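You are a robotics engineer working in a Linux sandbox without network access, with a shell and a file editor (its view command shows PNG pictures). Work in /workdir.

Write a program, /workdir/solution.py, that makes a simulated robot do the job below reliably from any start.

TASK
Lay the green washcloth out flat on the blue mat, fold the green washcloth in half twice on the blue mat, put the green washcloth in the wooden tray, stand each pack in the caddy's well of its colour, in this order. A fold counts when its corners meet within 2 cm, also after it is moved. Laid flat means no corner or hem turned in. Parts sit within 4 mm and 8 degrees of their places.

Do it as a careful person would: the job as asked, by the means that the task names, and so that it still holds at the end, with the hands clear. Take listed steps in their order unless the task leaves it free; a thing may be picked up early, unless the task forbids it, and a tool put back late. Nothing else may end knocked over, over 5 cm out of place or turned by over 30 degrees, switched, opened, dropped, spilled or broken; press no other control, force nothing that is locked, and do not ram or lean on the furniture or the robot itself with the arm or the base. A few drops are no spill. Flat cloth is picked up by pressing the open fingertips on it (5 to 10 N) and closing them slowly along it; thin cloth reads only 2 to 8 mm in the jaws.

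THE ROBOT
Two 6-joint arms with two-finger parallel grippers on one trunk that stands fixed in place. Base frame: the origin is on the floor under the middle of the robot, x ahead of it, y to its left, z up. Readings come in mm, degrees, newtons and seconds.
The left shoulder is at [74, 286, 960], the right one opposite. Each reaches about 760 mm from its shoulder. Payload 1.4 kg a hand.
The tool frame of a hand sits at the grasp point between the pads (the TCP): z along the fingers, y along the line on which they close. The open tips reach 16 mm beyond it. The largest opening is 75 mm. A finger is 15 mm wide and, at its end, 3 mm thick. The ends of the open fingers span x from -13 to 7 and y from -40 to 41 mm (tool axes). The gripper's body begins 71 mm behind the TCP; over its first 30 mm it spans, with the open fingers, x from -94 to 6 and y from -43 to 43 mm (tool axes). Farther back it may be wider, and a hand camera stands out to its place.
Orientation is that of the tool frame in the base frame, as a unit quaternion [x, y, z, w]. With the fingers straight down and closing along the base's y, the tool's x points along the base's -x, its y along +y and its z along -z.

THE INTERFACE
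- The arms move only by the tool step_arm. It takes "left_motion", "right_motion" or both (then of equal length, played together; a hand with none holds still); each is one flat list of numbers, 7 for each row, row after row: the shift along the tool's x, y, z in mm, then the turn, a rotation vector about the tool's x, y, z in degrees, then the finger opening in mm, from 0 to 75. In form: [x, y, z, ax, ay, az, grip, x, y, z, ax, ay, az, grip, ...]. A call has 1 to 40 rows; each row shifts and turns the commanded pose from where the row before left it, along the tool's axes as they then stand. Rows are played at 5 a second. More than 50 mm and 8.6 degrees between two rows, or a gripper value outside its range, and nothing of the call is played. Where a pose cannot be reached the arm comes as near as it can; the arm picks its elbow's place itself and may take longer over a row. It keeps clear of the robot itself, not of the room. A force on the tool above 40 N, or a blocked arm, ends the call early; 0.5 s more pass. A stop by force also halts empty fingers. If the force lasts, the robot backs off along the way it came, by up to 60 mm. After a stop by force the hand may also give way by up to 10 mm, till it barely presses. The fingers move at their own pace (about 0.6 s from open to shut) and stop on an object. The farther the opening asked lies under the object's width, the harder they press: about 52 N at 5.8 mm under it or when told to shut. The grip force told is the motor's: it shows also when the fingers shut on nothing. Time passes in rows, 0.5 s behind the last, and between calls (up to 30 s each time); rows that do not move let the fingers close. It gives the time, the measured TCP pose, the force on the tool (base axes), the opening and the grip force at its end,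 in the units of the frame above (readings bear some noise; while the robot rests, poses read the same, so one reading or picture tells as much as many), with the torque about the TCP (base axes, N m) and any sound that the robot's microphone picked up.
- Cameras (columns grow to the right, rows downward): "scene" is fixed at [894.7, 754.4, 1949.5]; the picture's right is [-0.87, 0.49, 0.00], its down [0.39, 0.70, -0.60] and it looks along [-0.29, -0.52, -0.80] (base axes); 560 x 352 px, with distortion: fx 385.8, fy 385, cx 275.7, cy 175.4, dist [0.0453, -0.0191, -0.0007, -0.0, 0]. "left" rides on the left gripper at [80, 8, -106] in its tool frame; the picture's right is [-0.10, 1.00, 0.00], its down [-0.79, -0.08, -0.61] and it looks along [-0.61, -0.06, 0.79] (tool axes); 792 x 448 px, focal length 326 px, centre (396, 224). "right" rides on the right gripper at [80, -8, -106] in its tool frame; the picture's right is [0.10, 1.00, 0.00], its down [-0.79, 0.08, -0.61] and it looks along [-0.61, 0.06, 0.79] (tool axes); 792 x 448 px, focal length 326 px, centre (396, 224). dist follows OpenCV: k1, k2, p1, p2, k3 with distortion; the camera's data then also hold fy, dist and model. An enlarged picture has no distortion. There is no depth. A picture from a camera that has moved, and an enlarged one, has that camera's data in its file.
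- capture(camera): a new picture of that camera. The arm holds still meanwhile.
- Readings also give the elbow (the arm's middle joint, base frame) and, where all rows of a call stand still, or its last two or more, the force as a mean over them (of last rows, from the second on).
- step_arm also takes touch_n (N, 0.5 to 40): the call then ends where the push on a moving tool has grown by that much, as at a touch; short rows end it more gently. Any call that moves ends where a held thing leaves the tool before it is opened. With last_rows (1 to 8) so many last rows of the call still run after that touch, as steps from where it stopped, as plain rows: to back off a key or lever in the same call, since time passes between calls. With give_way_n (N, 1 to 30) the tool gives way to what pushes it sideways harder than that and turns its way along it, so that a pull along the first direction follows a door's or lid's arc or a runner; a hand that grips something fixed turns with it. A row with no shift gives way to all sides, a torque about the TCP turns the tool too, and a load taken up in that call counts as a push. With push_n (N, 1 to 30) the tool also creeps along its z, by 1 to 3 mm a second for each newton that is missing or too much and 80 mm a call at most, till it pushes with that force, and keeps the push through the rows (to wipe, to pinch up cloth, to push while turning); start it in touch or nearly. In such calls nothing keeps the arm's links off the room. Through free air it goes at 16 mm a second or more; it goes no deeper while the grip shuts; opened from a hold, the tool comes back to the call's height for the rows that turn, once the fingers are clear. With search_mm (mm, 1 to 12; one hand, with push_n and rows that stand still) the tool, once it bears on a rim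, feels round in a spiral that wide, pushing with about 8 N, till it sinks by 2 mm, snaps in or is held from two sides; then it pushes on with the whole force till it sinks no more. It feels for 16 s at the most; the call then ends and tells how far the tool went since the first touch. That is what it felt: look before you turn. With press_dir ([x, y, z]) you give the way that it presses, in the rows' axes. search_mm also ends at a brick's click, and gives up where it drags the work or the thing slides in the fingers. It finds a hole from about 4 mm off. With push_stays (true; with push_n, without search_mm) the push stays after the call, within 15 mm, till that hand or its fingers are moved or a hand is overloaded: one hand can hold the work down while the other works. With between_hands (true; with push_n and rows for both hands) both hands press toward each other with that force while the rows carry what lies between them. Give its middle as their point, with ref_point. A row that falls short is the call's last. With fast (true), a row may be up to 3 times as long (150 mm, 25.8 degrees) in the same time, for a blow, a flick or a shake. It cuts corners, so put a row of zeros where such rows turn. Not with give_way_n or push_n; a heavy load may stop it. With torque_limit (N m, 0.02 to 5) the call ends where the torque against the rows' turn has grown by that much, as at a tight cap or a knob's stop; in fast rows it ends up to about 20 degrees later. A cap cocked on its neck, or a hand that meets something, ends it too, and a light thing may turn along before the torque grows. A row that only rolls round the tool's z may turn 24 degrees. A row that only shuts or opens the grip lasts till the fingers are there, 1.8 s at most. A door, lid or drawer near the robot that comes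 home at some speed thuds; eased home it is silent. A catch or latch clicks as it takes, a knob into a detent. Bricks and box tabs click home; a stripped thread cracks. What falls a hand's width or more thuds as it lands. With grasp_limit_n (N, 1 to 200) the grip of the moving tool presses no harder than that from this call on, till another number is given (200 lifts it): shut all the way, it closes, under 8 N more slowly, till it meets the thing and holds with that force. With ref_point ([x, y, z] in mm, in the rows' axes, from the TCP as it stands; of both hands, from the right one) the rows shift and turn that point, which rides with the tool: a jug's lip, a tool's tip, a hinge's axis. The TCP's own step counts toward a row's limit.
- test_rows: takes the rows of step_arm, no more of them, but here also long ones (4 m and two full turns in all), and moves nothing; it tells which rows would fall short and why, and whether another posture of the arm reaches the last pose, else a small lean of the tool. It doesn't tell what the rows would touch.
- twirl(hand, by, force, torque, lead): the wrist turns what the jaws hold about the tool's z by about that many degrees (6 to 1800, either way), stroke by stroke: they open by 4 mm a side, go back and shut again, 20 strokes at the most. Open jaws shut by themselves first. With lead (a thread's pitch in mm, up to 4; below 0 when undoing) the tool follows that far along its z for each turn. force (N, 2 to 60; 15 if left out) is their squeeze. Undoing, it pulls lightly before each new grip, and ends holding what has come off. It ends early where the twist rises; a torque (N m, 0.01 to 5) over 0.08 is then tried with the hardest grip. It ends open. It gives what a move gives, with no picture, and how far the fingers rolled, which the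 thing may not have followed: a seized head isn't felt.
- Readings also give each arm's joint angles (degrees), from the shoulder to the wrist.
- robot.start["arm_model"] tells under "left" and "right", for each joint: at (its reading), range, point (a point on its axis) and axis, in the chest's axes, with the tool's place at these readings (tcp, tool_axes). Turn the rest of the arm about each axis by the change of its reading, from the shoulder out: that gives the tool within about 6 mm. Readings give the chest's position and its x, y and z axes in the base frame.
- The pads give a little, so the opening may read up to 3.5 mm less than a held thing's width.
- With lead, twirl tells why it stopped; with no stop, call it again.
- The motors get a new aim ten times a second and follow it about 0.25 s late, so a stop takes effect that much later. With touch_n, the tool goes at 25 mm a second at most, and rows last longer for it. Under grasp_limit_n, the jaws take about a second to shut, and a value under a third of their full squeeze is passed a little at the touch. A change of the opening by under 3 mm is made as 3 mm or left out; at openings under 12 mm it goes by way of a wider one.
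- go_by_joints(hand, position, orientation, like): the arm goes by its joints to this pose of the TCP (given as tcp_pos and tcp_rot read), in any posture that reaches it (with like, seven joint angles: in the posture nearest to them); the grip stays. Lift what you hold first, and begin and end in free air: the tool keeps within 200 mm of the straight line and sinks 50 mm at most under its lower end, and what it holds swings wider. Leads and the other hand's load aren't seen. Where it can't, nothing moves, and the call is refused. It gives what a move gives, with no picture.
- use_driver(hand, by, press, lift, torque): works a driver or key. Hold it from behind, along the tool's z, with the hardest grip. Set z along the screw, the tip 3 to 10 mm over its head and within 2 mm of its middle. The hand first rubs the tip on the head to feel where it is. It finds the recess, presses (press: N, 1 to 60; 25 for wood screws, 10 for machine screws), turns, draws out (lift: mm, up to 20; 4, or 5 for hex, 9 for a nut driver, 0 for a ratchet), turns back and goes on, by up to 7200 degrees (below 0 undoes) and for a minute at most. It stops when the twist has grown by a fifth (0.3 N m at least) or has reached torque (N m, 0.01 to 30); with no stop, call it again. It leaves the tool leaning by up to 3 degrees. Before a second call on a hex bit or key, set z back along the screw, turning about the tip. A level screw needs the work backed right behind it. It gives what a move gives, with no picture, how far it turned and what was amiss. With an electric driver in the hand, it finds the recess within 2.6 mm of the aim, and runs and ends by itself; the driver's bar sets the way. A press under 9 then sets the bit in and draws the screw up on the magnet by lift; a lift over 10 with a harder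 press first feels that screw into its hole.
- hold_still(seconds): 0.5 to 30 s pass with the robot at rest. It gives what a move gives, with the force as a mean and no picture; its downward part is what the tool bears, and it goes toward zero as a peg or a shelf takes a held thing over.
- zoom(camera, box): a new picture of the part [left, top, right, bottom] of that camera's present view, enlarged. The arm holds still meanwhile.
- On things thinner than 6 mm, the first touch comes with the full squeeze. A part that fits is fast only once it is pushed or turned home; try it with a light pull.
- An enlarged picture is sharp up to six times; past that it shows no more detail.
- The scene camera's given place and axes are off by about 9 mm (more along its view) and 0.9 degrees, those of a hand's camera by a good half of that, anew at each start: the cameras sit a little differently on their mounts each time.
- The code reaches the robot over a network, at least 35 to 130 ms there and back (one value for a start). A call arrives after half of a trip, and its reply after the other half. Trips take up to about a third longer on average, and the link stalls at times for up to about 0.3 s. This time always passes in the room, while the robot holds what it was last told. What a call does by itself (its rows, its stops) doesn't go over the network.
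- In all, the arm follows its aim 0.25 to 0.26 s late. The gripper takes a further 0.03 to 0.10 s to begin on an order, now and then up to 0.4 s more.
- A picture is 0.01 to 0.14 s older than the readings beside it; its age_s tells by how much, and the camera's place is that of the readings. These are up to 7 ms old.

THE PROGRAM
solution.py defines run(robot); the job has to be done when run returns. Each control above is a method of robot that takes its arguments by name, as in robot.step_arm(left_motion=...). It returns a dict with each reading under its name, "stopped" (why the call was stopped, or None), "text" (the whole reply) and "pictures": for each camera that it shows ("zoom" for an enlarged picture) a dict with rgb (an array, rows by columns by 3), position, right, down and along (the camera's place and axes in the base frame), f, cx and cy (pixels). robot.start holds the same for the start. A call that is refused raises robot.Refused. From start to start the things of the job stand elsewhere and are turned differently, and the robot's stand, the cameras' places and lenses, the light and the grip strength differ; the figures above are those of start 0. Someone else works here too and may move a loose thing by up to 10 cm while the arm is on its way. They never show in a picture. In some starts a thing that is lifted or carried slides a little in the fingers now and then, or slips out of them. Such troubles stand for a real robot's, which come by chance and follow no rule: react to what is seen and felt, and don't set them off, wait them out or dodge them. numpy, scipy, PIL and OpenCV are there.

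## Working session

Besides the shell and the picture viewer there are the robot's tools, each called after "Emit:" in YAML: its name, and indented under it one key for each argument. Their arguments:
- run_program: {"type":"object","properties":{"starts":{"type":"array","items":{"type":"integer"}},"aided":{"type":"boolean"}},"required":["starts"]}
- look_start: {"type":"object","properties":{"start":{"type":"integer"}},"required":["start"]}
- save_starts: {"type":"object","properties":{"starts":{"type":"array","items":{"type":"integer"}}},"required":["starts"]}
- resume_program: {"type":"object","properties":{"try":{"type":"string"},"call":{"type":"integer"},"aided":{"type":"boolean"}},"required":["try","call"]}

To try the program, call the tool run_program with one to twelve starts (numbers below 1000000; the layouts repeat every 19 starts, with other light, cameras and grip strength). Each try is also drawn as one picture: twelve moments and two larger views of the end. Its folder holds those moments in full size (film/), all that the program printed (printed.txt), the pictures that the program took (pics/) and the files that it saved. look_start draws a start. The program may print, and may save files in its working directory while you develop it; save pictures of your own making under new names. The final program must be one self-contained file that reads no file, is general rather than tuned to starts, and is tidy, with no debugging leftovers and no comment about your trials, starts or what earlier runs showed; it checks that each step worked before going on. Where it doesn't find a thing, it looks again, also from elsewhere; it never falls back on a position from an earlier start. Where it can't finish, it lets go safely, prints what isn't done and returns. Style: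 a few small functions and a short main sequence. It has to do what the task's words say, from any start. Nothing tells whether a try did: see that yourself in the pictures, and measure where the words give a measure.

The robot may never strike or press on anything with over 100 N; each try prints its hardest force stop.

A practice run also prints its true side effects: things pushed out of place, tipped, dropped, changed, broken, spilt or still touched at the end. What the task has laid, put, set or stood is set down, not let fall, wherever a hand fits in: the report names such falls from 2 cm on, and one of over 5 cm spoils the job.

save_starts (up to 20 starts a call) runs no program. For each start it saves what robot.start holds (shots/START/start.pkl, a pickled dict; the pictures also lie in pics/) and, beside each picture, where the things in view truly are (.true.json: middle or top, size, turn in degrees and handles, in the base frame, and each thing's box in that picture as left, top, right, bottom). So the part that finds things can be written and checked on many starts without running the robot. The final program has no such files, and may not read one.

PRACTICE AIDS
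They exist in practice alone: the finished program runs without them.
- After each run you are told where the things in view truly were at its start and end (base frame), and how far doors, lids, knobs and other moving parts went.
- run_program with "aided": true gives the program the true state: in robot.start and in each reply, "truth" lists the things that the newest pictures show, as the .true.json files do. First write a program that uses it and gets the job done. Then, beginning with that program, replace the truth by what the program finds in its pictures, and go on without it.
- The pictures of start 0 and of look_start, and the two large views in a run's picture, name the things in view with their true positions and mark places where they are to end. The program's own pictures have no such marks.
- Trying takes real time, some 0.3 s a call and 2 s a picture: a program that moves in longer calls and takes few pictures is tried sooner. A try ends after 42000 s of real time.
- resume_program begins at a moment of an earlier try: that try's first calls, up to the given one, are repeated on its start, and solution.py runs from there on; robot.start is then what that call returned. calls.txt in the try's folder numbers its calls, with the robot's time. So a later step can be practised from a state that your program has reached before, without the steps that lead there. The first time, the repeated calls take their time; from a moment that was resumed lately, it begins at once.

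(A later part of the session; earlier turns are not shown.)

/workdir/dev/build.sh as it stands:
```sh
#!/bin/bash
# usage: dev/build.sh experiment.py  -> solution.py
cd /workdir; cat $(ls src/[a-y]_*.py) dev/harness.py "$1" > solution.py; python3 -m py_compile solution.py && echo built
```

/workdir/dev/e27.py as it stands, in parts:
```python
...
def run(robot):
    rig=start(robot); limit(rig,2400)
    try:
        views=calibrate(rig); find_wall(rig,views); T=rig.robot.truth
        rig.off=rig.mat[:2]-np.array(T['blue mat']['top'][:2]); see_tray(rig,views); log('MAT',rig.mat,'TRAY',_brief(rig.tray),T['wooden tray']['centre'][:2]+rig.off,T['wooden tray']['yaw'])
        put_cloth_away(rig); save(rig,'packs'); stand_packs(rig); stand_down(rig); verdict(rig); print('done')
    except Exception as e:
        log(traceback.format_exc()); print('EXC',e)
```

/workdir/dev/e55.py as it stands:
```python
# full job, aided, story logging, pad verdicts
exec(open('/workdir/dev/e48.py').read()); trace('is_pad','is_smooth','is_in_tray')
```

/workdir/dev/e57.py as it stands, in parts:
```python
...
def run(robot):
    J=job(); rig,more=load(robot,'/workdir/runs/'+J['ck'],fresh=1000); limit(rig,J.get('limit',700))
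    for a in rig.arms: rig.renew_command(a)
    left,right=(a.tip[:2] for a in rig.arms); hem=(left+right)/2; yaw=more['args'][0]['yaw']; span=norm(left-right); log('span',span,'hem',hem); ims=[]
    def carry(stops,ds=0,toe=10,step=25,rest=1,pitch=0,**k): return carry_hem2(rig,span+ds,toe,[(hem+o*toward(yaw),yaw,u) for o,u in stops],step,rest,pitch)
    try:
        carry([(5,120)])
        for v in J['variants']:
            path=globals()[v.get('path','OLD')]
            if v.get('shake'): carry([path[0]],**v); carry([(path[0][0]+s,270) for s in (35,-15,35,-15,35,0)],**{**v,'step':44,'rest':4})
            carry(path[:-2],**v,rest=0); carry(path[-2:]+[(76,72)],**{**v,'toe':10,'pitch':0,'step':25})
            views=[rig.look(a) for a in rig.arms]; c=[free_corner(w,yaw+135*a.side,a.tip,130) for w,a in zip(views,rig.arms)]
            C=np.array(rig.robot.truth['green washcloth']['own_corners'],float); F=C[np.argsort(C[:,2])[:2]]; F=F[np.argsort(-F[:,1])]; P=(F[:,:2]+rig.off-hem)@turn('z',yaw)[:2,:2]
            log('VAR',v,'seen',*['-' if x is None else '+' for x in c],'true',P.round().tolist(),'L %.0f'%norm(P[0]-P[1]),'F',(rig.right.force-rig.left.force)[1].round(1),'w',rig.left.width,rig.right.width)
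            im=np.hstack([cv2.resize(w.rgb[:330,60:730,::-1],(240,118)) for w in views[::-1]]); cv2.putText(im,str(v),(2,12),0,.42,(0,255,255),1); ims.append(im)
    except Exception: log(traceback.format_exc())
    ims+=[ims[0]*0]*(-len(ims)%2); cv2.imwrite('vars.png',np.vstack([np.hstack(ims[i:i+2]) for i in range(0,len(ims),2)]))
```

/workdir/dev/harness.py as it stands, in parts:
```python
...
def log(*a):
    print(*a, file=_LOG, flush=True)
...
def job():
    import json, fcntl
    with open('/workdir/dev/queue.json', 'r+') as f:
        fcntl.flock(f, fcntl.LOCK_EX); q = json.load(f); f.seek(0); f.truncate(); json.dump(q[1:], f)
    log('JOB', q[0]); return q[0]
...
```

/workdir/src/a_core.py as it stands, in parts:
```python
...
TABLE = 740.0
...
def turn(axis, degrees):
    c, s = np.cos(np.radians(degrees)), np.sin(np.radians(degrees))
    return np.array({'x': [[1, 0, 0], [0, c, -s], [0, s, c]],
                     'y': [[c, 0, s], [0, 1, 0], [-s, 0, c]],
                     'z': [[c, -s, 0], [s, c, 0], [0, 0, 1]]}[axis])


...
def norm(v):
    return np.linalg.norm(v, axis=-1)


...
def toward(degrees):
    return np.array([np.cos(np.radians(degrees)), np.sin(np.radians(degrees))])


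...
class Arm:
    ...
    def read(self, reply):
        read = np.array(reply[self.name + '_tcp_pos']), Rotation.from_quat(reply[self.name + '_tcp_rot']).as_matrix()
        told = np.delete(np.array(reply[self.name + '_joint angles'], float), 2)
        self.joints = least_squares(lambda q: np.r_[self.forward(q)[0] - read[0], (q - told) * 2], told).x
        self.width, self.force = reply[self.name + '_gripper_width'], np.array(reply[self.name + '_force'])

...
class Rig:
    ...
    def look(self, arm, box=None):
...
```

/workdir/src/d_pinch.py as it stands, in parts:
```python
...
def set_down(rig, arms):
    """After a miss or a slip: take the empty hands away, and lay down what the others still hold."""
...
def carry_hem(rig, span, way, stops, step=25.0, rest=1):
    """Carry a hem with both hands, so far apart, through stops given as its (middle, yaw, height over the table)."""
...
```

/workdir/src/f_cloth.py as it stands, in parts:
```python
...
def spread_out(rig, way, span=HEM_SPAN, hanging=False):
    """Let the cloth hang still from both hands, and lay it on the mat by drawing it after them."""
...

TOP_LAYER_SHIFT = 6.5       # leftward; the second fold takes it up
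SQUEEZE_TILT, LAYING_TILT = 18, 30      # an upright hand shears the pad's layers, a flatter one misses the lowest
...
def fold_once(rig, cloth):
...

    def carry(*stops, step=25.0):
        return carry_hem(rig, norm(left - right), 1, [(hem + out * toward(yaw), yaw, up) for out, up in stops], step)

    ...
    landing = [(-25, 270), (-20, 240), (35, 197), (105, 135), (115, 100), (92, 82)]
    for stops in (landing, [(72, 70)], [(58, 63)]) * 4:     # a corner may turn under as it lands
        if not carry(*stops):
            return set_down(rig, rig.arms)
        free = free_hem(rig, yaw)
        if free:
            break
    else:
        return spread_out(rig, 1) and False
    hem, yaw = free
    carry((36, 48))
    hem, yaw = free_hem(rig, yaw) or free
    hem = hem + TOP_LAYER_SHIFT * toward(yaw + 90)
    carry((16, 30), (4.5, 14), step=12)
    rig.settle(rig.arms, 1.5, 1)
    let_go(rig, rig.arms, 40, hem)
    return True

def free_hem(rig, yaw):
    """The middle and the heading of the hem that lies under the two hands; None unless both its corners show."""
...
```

```bash
cd /workdir && grep -h "^VAR\|^span\|Error" runs/11[123]_*/log.txt
```

```text
span 191.11828687350575 hem [299.1 -82.8]
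VAR {} seen - + true [[126.0, 91.0], [42.0, -120.0]] L 227 F 1.8 w 4.4 4.4
VAR {'ds': 10} seen - + true [[103.0, 106.0], [23.0, -115.0]] L 236 F 2.3 w 4.4 4.4
VAR {} seen - + true [[100.0, 109.0], [21.0, -114.0]] L 237 F 3.2 w 4.4 4.4
VAR {'ds': -14} seen - + true [[103.0, 102.0], [23.0, -116.0]] L 233 F 1.1 w 4.4 4.4
VAR {'toe': -5} seen - + true [[87.0, 122.0], [17.0, -113.0]] L 245 F 2.2 w 4.4 4.4
VAR {'toe': 22} seen - + true [[100.0, 95.0], [16.0, -117.0]] L 228 F 1.3 w 4.4 4.4
VAR {'path': 'BRUSH'} seen - + true [[80.0, 94.0], [15.0, -116.0]] L 220 F 2.6 w 4.4 4.4
VAR {'shake': 1} seen - + true [[99.0, 118.0], [32.0, -117.0]] L 244 F 2.9 w 4.4 4.4
VAR {'step': 45} seen - + true [[103.0, 81.0], [30.0, -120.0]] L 214 F 2.8 w 4.4 4.4
VAR {'pitch': 15} seen - - true [[94.0, 91.0], [7.0, -113.0]] L 222 F 0.6 w 4.4 4.4
span 187.13423668354642 hem [366.4  53.3]
VAR {} seen - + true [[85.0, 122.0], [28.0, -114.0]] L 243 F 2.1 w 4.0 2.6
VAR {'ds': 10} seen - + true [[94.0, 117.0], [27.0, -111.0]] L 238 F 1.7 w 4.0 2.6
VAR {} seen - + true [[94.0, 117.0], [27.0, -110.0]] L 237 F 2.0 w 4.0 2.6
VAR {'ds': -14} seen - + true [[97.0, 112.0], [25.0, -108.0]] L 231 F 1.8 w 4.0 2.6
VAR {'toe': -5} seen + + true [[36.0, 147.0], [25.0, -111.0]] L 258 F 1.8 w 4.0 2.6
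VAR {'toe': 22} seen + + true [[32.0, 141.0], [26.0, -118.0]] L 259 F 3.0 w 4.0 2.4
VAR {'path': 'BRUSH'} seen + + true [[24.0, 141.0], [21.0, -116.0]] L 257 F 2.9 w 4.0 2.4
VAR {'shake': 1} seen + + true [[31.0, 141.0], [25.0, -117.0]] L 258 F 1.6 w 4.0 2.4
VAR {'step': 45} seen + + true [[39.0, 140.0], [35.0, -119.0]] L 259 F 3.0 w 4.0 2.4
VAR {'pitch': 15} seen - + true [[17.0, 139.0], [14.0, -120.0]] L 258 F 3.8 w 4.0 2.4
span 196.50966003627886 hem [305.7  -9.7]
VAR {} seen + + true [[16.0, 142.0], [59.0, -109.0]] L 254 F 0.5 w 4.3 3.0
VAR {'ds': 10} seen + + true [[19.0, 140.0], [20.0, -118.0]] L 258 F 2.6 w 4.3 3.0
VAR {} seen + + true [[13.0, 140.0], [11.0, -118.0]] L 258 F 1.6 w 4.3 3.0
VAR {'ds': -14} seen + + true [[10.0, 139.0], [9.0, -119.0]] L 258 F 1.4 w 4.3 3.0
VAR {'toe': -5} seen + + true [[14.0, 147.0], [3.0, -111.0]] L 258 F 2.3 w 4.3 3.0
VAR {'toe': 22} seen + + true [[9.0, 138.0], [11.0, -121.0]] L 259 F 0.3 w 4.2 2.9
VAR {'path': 'BRUSH'} seen + + true [[12.0, 146.0], [-2.0, -113.0]] L 259 F 2.3 w 4.3 2.9
VAR {'shake': 1} seen + - true [[11.0, 141.0], [84.0, -87.0]] L 239 F 1.1 w 4.3 2.9
VAR {'step': 45} seen + + true [[16.0, 144.0], [8.0, -114.0]] L 259 F 1.7 w 4.3 2.9
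VAR {'pitch': 15} seen + + true [[16.0, 147.0], [1.0, -111.0]] L 258 F -0.2 w 4.3 2.9
```

View /workdir/runs/111_start29/vars.png

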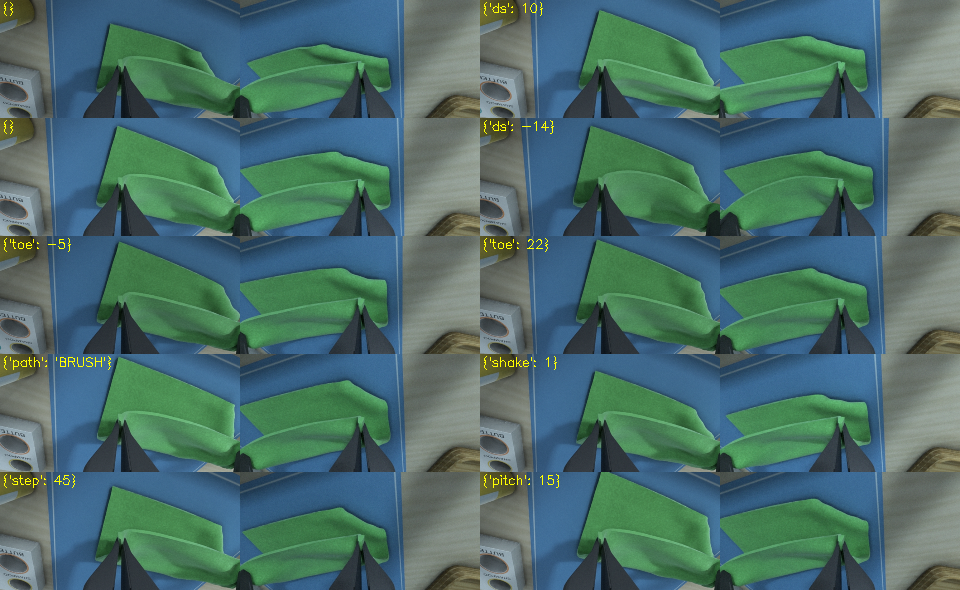

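```bash
cd /workdir && python3 - <<'EOF'
import json
p='dev/e57.py'; s=open(p).read()
s=s.replace("            carry(path[:-2],**v,rest=0);","""            if 'pre' in v: carry([(0,270)],**{**v,'toe':v['pre'],'rest':3})
            carry([path[0]],**v,rest=3); rig.look(rig.left); C=np.array(rig.robot.truth['green washcloth']['own_corners'],float); F=C[np.argsort(C[:,2])[:2]]; F=F[np.argsort(-F[:,1])]
            H=np.c_[(F[:,:2]+rig.off-hem)@turn('z',yaw)[:2,:2]+[25,0],F[:,2]-TABLE].round().astype(int).tolist()
            carry(path[:-2],**v,rest=0);""").replace("log('VAR',v,","log('VAR',v,'hang',H,")
open(p,'w').write(s)
V=[{},{'toe':-12},{'toe':-25},{},{'pre':-35},{'toe':-12,'ds':10},{'toe':0}]
json.dump([dict(ck=c,variants=V) for c in ('092_start29/ck_fold_once1.pkl','088_start22/ck_fold_once1.pkl')],open('/workdir/dev/queue.json','w'))
EOF
dev/build.sh dev/e57.py
```

```text
built
```

Emit:
resume_program:
  try: "092_start29"
  call: 88
  aided: true

```text
start 29: the program ran to its end; ended at 241 s after 46 calls; force stops 0; side effects: wash towel is still touched; picture: runs/114_start29/film.png
truly, at the start (base frame, mm): green washcloth middle [384.0, 284.0, 755.0], its own corners [[459.0, 289.0, 771.0], [459.0, 212.0, 743.0], [385.0, 157.0, 743.0], [272.0, 369.0, 744.0]], 48% lying open; blue mat top [478.0, -100.0, 741.0], turned -90.0 degrees; towel basket top [657.0, 241.0, 745.0], turned -116.0 degrees; baby shampoo bottle middle [362.0, -326.0, 795.0], turned 29.0 degrees; hair rinse bottle middle [347.0, -442.0, 790.0], turned -17.0 degrees; curl spray can middle [272.0, -307.0, 792.0], turned 62.0 degrees; hair butter jar middle [315.0, -528.0, 767.0], turned -25.0 degrees; scalp oil bottle middle [284.0, -359.0, 775.0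], turned -90.0 degrees; hair foam bottle middle [391.0, -552.0, 782.0], turned 150.0 degrees; white hair wash caddy middle [538.0, -410.0, 755.0], turned -90.0 degrees; wooden tray middle [657.0, 241.0, 760.0], turned -116.0 degrees
truly, at the end (base frame, mm): green washcloth middle [398.0, -72.0, 764.0], its own corners [[357.0, 21.0, 808.0], [390.0, 28.0, 744.0], [317.0, -193.0, 744.0], [363.0, -181.0, 814.0]], 51% lying open; blue mat top [478.0, -100.0, 741.0], turned -90.0 degrees; towel basket top [657.0, 241.0, 745.0], turned -116.0 degrees; baby shampoo bottle middle [362.0, -326.0, 795.0], turned 29.0 degrees; curl spray can middle [272.0, -307.0, 792.0], turned 62.0 degrees; scalp oil bottle middle [284.0, -359.0, 775.0], turned -90.0 degrees; hair foam bottle middle [391.0, -552.0, 782.0], turned 150.0 degrees; white hair wash caddy middle [538.0, -410.0, 755.0], turned -90.0 degrees; wooden tray middle [657.0, 241.0, 760.0], turned -116.0 degrees
```

Emit:
resume_program:
  try: "088_start22"
  call: 89
  aided: true

```text
start 22: the program ran to its end; ended at 235 s after 46 calls; force stops 0; side effects: wash towel is still touched; picture: runs/115_start22/film.png
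truly, at the start (base frame, mm): green washcloth middle [453.0, 415.0, 755.0], its own corners [[533.0, 416.0, 765.0], [523.0, 341.0, 743.0], [454.0, 293.0, 743.0], [347.0, 500.0, 744.0]], 46% lying open; blue mat top [528.0, 50.0, 741.0], turned -90.0 degrees; towel basket top [742.0, 369.0, 745.0], turned -102.0 degrees; baby shampoo bottle middle [441.0, -255.0, 795.0], turned -49.0 degrees; hair rinse bottle middle [472.0, -399.0, 790.0], turned 119.0 degrees; curl spray can middle [412.0, -330.0, 792.0], turned 169.0 degrees; hair butter jar middle [332.0, -356.0, 767.0], turned -20.0 degrees; scalp oil bottle middle [394.0, -392.0, 775.0], turned -177.0 degrees; hair foam bottle middle [351.0, -229.0, 782.0], turned 165.0 degrees; white hair wash caddy middle [588.0, -260.0, 755.0], turned -90.0 degrees
truly, at the end (base frame, mm): green washcloth middle [449.0, 62.0, 762.0], its own corners [[416.0, 153.0, 814.0], [386.0, 196.0, 744.0], [371.0, -62.0, 744.0], [408.0, -43.0, 823.0]], 52% lying open; blue mat top [528.0, 50.0, 741.0], turned -90.0 degrees; towel basket top [742.0, 369.0, 745.0], turned -102.0 degrees; baby shampoo bottle middle [441.0, -255.0, 795.0], turned -49.0 degrees; hair rinse bottle middle [472.0, -399.0, 790.0], turned 119.0 degrees; hair foam bottle middle [351.0, -229.0, 782.0], turned 165.0 degrees; white hair wash caddy middle [588.0, -260.0, 755.0], turned -90.0 degrees; wooden tray middle [742.0, 369.0, 760.0], turned -102.0 degrees
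```

```bash
cd /workdir && grep -h "^VAR\|^span\|Error\|short\|stopped" runs/11[45]_*/log.txt | cut -c1-260
```

```text
span 191.11692120633117 hem [299.1 -82.8]
VAR {} hang [[86, 117, 77], [69, -123, 66]] seen - + true [[124.0, 93.0], [42.0, -118.0]] L 227 F 2.3 w 4.4 4.4
VAR {'toe': -12} hang [[64, 123, 72], [19, -123, 58]] seen - + true [[85.0, 125.0], [15.0, -112.0]] L 247 F 1.6 w 4.4 4.4
VAR {'toe': -25} hang [[62, 124, 71], [16, -123, 57]] seen - + true [[79.0, 130.0], [16.0, -110.0]] L 248 F 2.1 w 4.2 4.4
VAR {} hang [[70, 119, 71], [4, -125, 60]] seen - + true [[98.0, 108.0], [22.0, -114.0]] L 235 F 2.6 w 4.2 4.4
VAR {'pre': -35} hang [[85, 105, 73], [0, -123, 55]] seen - + true [[97.0, 100.0], [10.0, -111.0]] L 228 F 1.9 w 4.2 4.2
VAR {'toe': -12, 'ds': 10} hang [[70, 124, 72], [4, -119, 54]] seen - + true [[92.0, 119.0], [13.0, -108.0]] L 241 F 1.4 w 4.2 4.2
VAR {'toe': 0} hang [[73, 116, 69], [3, -124, 56]] seen - + true [[95.0, 106.0], [15.0, -112.0]] L 233 F 1.2 w 4.2 4.2
span 187.52789870247676 hem [366.6  53.2]
VAR {} hang [[40, 137, 78], [-9, -107, 58]] seen - + true [[84.0, 121.0], [30.0, -115.0]] L 242 F 2.1 w 4.0 2.6
VAR {'toe': -12} hang [[51, 138, 70], [-6, -106, 52]] seen - + true [[69.0, 133.0], [23.0, -111.0]] L 248 F 2.8 w 4.0 2.6
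VAR {'toe': -25} hang [[26, 151, 68], [-3, -103, 50]] seen + + true [[31.0, 152.0], [18.0, -106.0]] L 258 F 1.2 w 4.0 2.4
VAR {} hang [[37, 142, 68], [-9, -105, 49]] seen + + true [[36.0, 148.0], [22.0, -110.0]] L 258 F 3.3 w 4.0 2.4
VAR {'pre': -35} hang [[35, 136, 62], [1, -114, 53]] seen + + true [[25.0, 140.0], [26.0, -118.0]] L 258 F 2.8 w 4.0 2.4
VAR {'toe': -12, 'ds': 10} hang [[29, 144, 64], [3, -110, 52]] seen + + true [[31.0, 146.0], [24.0, -112.0]] L 258 F 0.8 w 4.0 2.4
VAR {'toe': 0} hang [[37, 140, 65], [-6, -109, 50]] seen + + true [[27.0, 142.0], [25.0, -116.0]] L 258 F 4.1 w 4.0 2.4
```

```bash
cd /workdir && python3 - <<'EOF'
import json
V=[{'pitch':-20},{'pitch':-35},{'pitch':-35,'toe':-12},{'pitch':-20,'toe':-25,'path':'BRUSH'},{}]
json.dump([dict(ck=c,variants=V) for c in ('092_start29/ck_fold_once1.pkl','088_start22/ck_fold_once1.pkl')],open('/workdir/dev/queue.json','w'))
EOF
dev/build.sh dev/e57.py
```

```text
built
```

Emit:
resume_program:
  try: "092_start29"
  call: 88
  aided: true

```text
start 29: the program ran to its end; ended at 227 s after 33 calls; force stops 0; side effects: wash towel is still touched; picture: runs/116_start29/film.png
truly, at the start (base frame, mm): green washcloth middle [384.0, 284.0, 755.0], its own corners [[459.0, 289.0, 771.0], [459.0, 212.0, 743.0], [385.0, 157.0, 743.0], [272.0, 369.0, 744.0]], 48% lying open; blue mat top [478.0, -100.0, 741.0], turned -90.0 degrees; towel basket top [657.0, 241.0, 745.0], turned -116.0 degrees; baby shampoo bottle middle [362.0, -326.0, 795.0], turned 29.0 degrees; hair rinse bottle middle [347.0, -442.0, 790.0], turned -17.0 degrees; curl spray can middle [272.0, -307.0, 792.0], turned 62.0 degrees; hair butter jar middle [315.0, -528.0, 767.0], turned -25.0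 degrees; scalp oil bottle middle [284.0, -359.0, 775.0], turned -90.0 degrees; hair foam bottle middle [391.0, -552.0, 782.0], turned 150.0 degrees; white hair wash caddy middle [538.0, -410.0, 755.0], turned -90.0 degrees; wooden tray middle [657.0, 241.0, 760.0], turned -116.0 degrees
truly, at the end (base frame, mm): green washcloth middle [398.0, -71.0, 763.0], its own corners [[358.0, 20.0, 810.0], [326.0, 62.0, 744.0], [321.0, -195.0, 744.0], [365.0, -180.0, 811.0]], 54% lying open; blue mat top [478.0, -100.0, 741.0], turned -90.0 degrees; towel basket top [657.0, 241.0, 745.0], turned -116.0 degrees; baby shampoo bottle middle [362.0, -326.0, 795.0], turned 29.0 degrees; curl spray can middle [272.0, -307.0, 792.0], turned 62.0 degrees; scalp oil bottle middle [284.0, -359.0, 775.0], turned -90.0 degrees; hair foam bottle middle [391.0, -552.0, 782.0], turned 150.0 degrees; white hair wash caddy middle [538.0, -410.0, 755.0], turned -90.0 degrees; wooden tray middle [657.0, 241.0, 760.0], turned -116.0 degrees
```

Emit:
resume_program:
  try: "088_start22"
  call: 89
  aided: true

```text
start 22: the program ran to its end; ended at 221 s after 33 calls; force stops 0; side effects: wash towel is still touched; picture: runs/117_start22/film.png
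truly, at the start (base frame, mm): green washcloth middle [453.0, 415.0, 755.0], its own corners [[533.0, 416.0, 765.0], [523.0, 341.0, 743.0], [454.0, 293.0, 743.0], [347.0, 500.0, 744.0]], 46% lying open; blue mat top [528.0, 50.0, 741.0], turned -90.0 degrees; towel basket top [742.0, 369.0, 745.0], turned -102.0 degrees; baby shampoo bottle middle [441.0, -255.0, 795.0], turned -49.0 degrees; hair rinse bottle middle [472.0, -399.0, 790.0], turned 119.0 degrees; curl spray can middle [412.0, -330.0, 792.0], turned 169.0 degrees; hair butter jar middle [332.0, -356.0, 767.0], turned -20.0 degrees; scalp oil bottle middle [394.0, -392.0, 775.0], turned -177.0 degrees; hair foam bottle middle [351.0, -229.0, 782.0], turned 165.0 degrees; white hair wash caddy middle [588.0, -260.0, 755.0], turned -90.0 degrees
truly, at the end (base frame, mm): green washcloth middle [449.0, 61.0, 763.0], its own corners [[415.0, 153.0, 813.0], [424.0, 176.0, 743.0], [372.0, -60.0, 744.0], [405.0, -44.0, 826.0]], 50% lying open; blue mat top [528.0, 50.0, 741.0], turned -90.0 degrees; towel basket top [742.0, 369.0, 745.0], turned -102.0 degrees; baby shampoo bottle middle [441.0, -255.0, 795.0], turned -49.0 degrees; hair rinse bottle middle [472.0, -399.0, 790.0], turned 119.0 degrees; hair foam bottle middle [351.0, -229.0, 782.0], turned 165.0 degrees; white hair wash caddy middle [588.0, -260.0, 755.0], turned -90.0 degrees; wooden tray middle [742.0, 369.0, 760.0], turned -102.0 degrees
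```

```bash
cd /workdir && grep -h "^VAR\|^span\|Error\|GiveUp\|short\|stopped" runs/11[67]_*/log.txt | cut -c1-260
```

```text
span 191.11692120633117 hem [299.1 -82.8]
VAR {'pitch': -20} hang [[64, 110, 50], [2, -134, 54]] seen - - true [[86.0, 101.0], [5.0, -115.0]] L 230 F 2.1 w 4.4 4.4
VAR {'pitch': -35} hang [[68, 101, 36], [12, -142, 48]] seen - + true [[54.0, 101.0], [12.0, -124.0]] L 229 F 1.8 w 4.2 4.2
VAR {'pitch': -35, 'toe': -12} hang [[60, 98, 16], [3, -143, 24]] seen - - true [[35.0, 111.0], [-4.0, -123.0]] L 237 F 0.9 w 4.2 4.2
VAR {'pitch': -20, 'toe': -25, 'path': 'BRUSH'} hang [[49, 106, 44], [-22, -123, 28]] seen - - true [[7.0, 149.0], [-15.0, -109.0]] L 259 F 2.9 w 4.2 4.2
VAR {} hang [[10, 134, 70], [-3, -119, 57]] seen + + true [[32.0, 142.0], [19.0, -114.0]] L 257 F 1.7 w 4.2 4.2
span 187.13948713855862 hem [366.5  53.3]
VAR {'pitch': -20} hang [[40, 139, 72], [-12, -104, 50]] seen - + true [[71.0, 125.0], [11.0, -110.0]] L 242 F 2.1 w 4.0 2.6
VAR {'pitch': -35} hang [[60, 118, 70], [5, -96, 35]] seen - + true [[74.0, 122.0], [9.0, -102.0]] L 233 F 1.9 w 4.0 2.4
VAR {'pitch': -35, 'toe': -12} hang [[22, 152, 43], [2, -99, 13]] seen - - true [[14.0, 156.0], [-7.0, -102.0]] L 258 F 1.3 w 4.0 2.4
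VAR {'pitch': -20, 'toe': -25, 'path': 'BRUSH'} hang [[-14, 153, 43], [-28, -103, 28]] seen - - true [[6.0, 152.0], [-7.0, -106.0]] L 258 F 3.2 w 4.0 2.4
VAR {} hang [[43, 137, 66], [-8, -107, 53]] seen - + true [[66.0, 124.0], [26.0, -114.0]] L 242 F 2.7 w 4.0 2.4
```

```bash
cd /workdir && python3 - <<'EOF'
p='src/f_cloth.py'; s=open(p).read()
old=s[s.index("    def carry(*stops, step=25.0):"):s.index("    else:\n        return spread_out(rig, 1) and False")]
new='''    def carry(*stops, toe=1, step=25.0):
        return carry_hem(rig, norm(left - right), toe, [(hem + out * toward(yaw), yaw, up) for out, up in stops], step)

    carry((5, 120))
    for toe, stops in itertools.product((1, -2.5, -1, -2.5), PEEKS):
        if stops is PEEKS[0]:       # a corner may turn under as it lands; it hangs otherwise from hands turned outward
            carry((-25, 270), (-20, 240), (35, 197), (105, 135), toe=toe)
        if not carry(*stops):
            return set_down(rig, rig.arms)
        free = free_hem(rig, yaw)
        if free and (free[0] - hem) @ toward(yaw) < 75:
            break
'''
s=s.replace(old,new)
s=s.replace("TOP_LAYER_SHIFT = 6.5 ","PEEKS = [(115, 100), (92, 82)], [(72, 70)], [(58, 63)]      # the held hem's way back, with a look after each part\nTOP_LAYER_SHIFT = 6.5 ")
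open(p,'w').write(s)
EOF
sed -i 's/limit(rig,2400)/limit(rig,4200)/' dev/e27.py; dev/build.sh dev/e55.py && python3 dev/undef.py
```

```text
built
undefined: set()
unused: []
```

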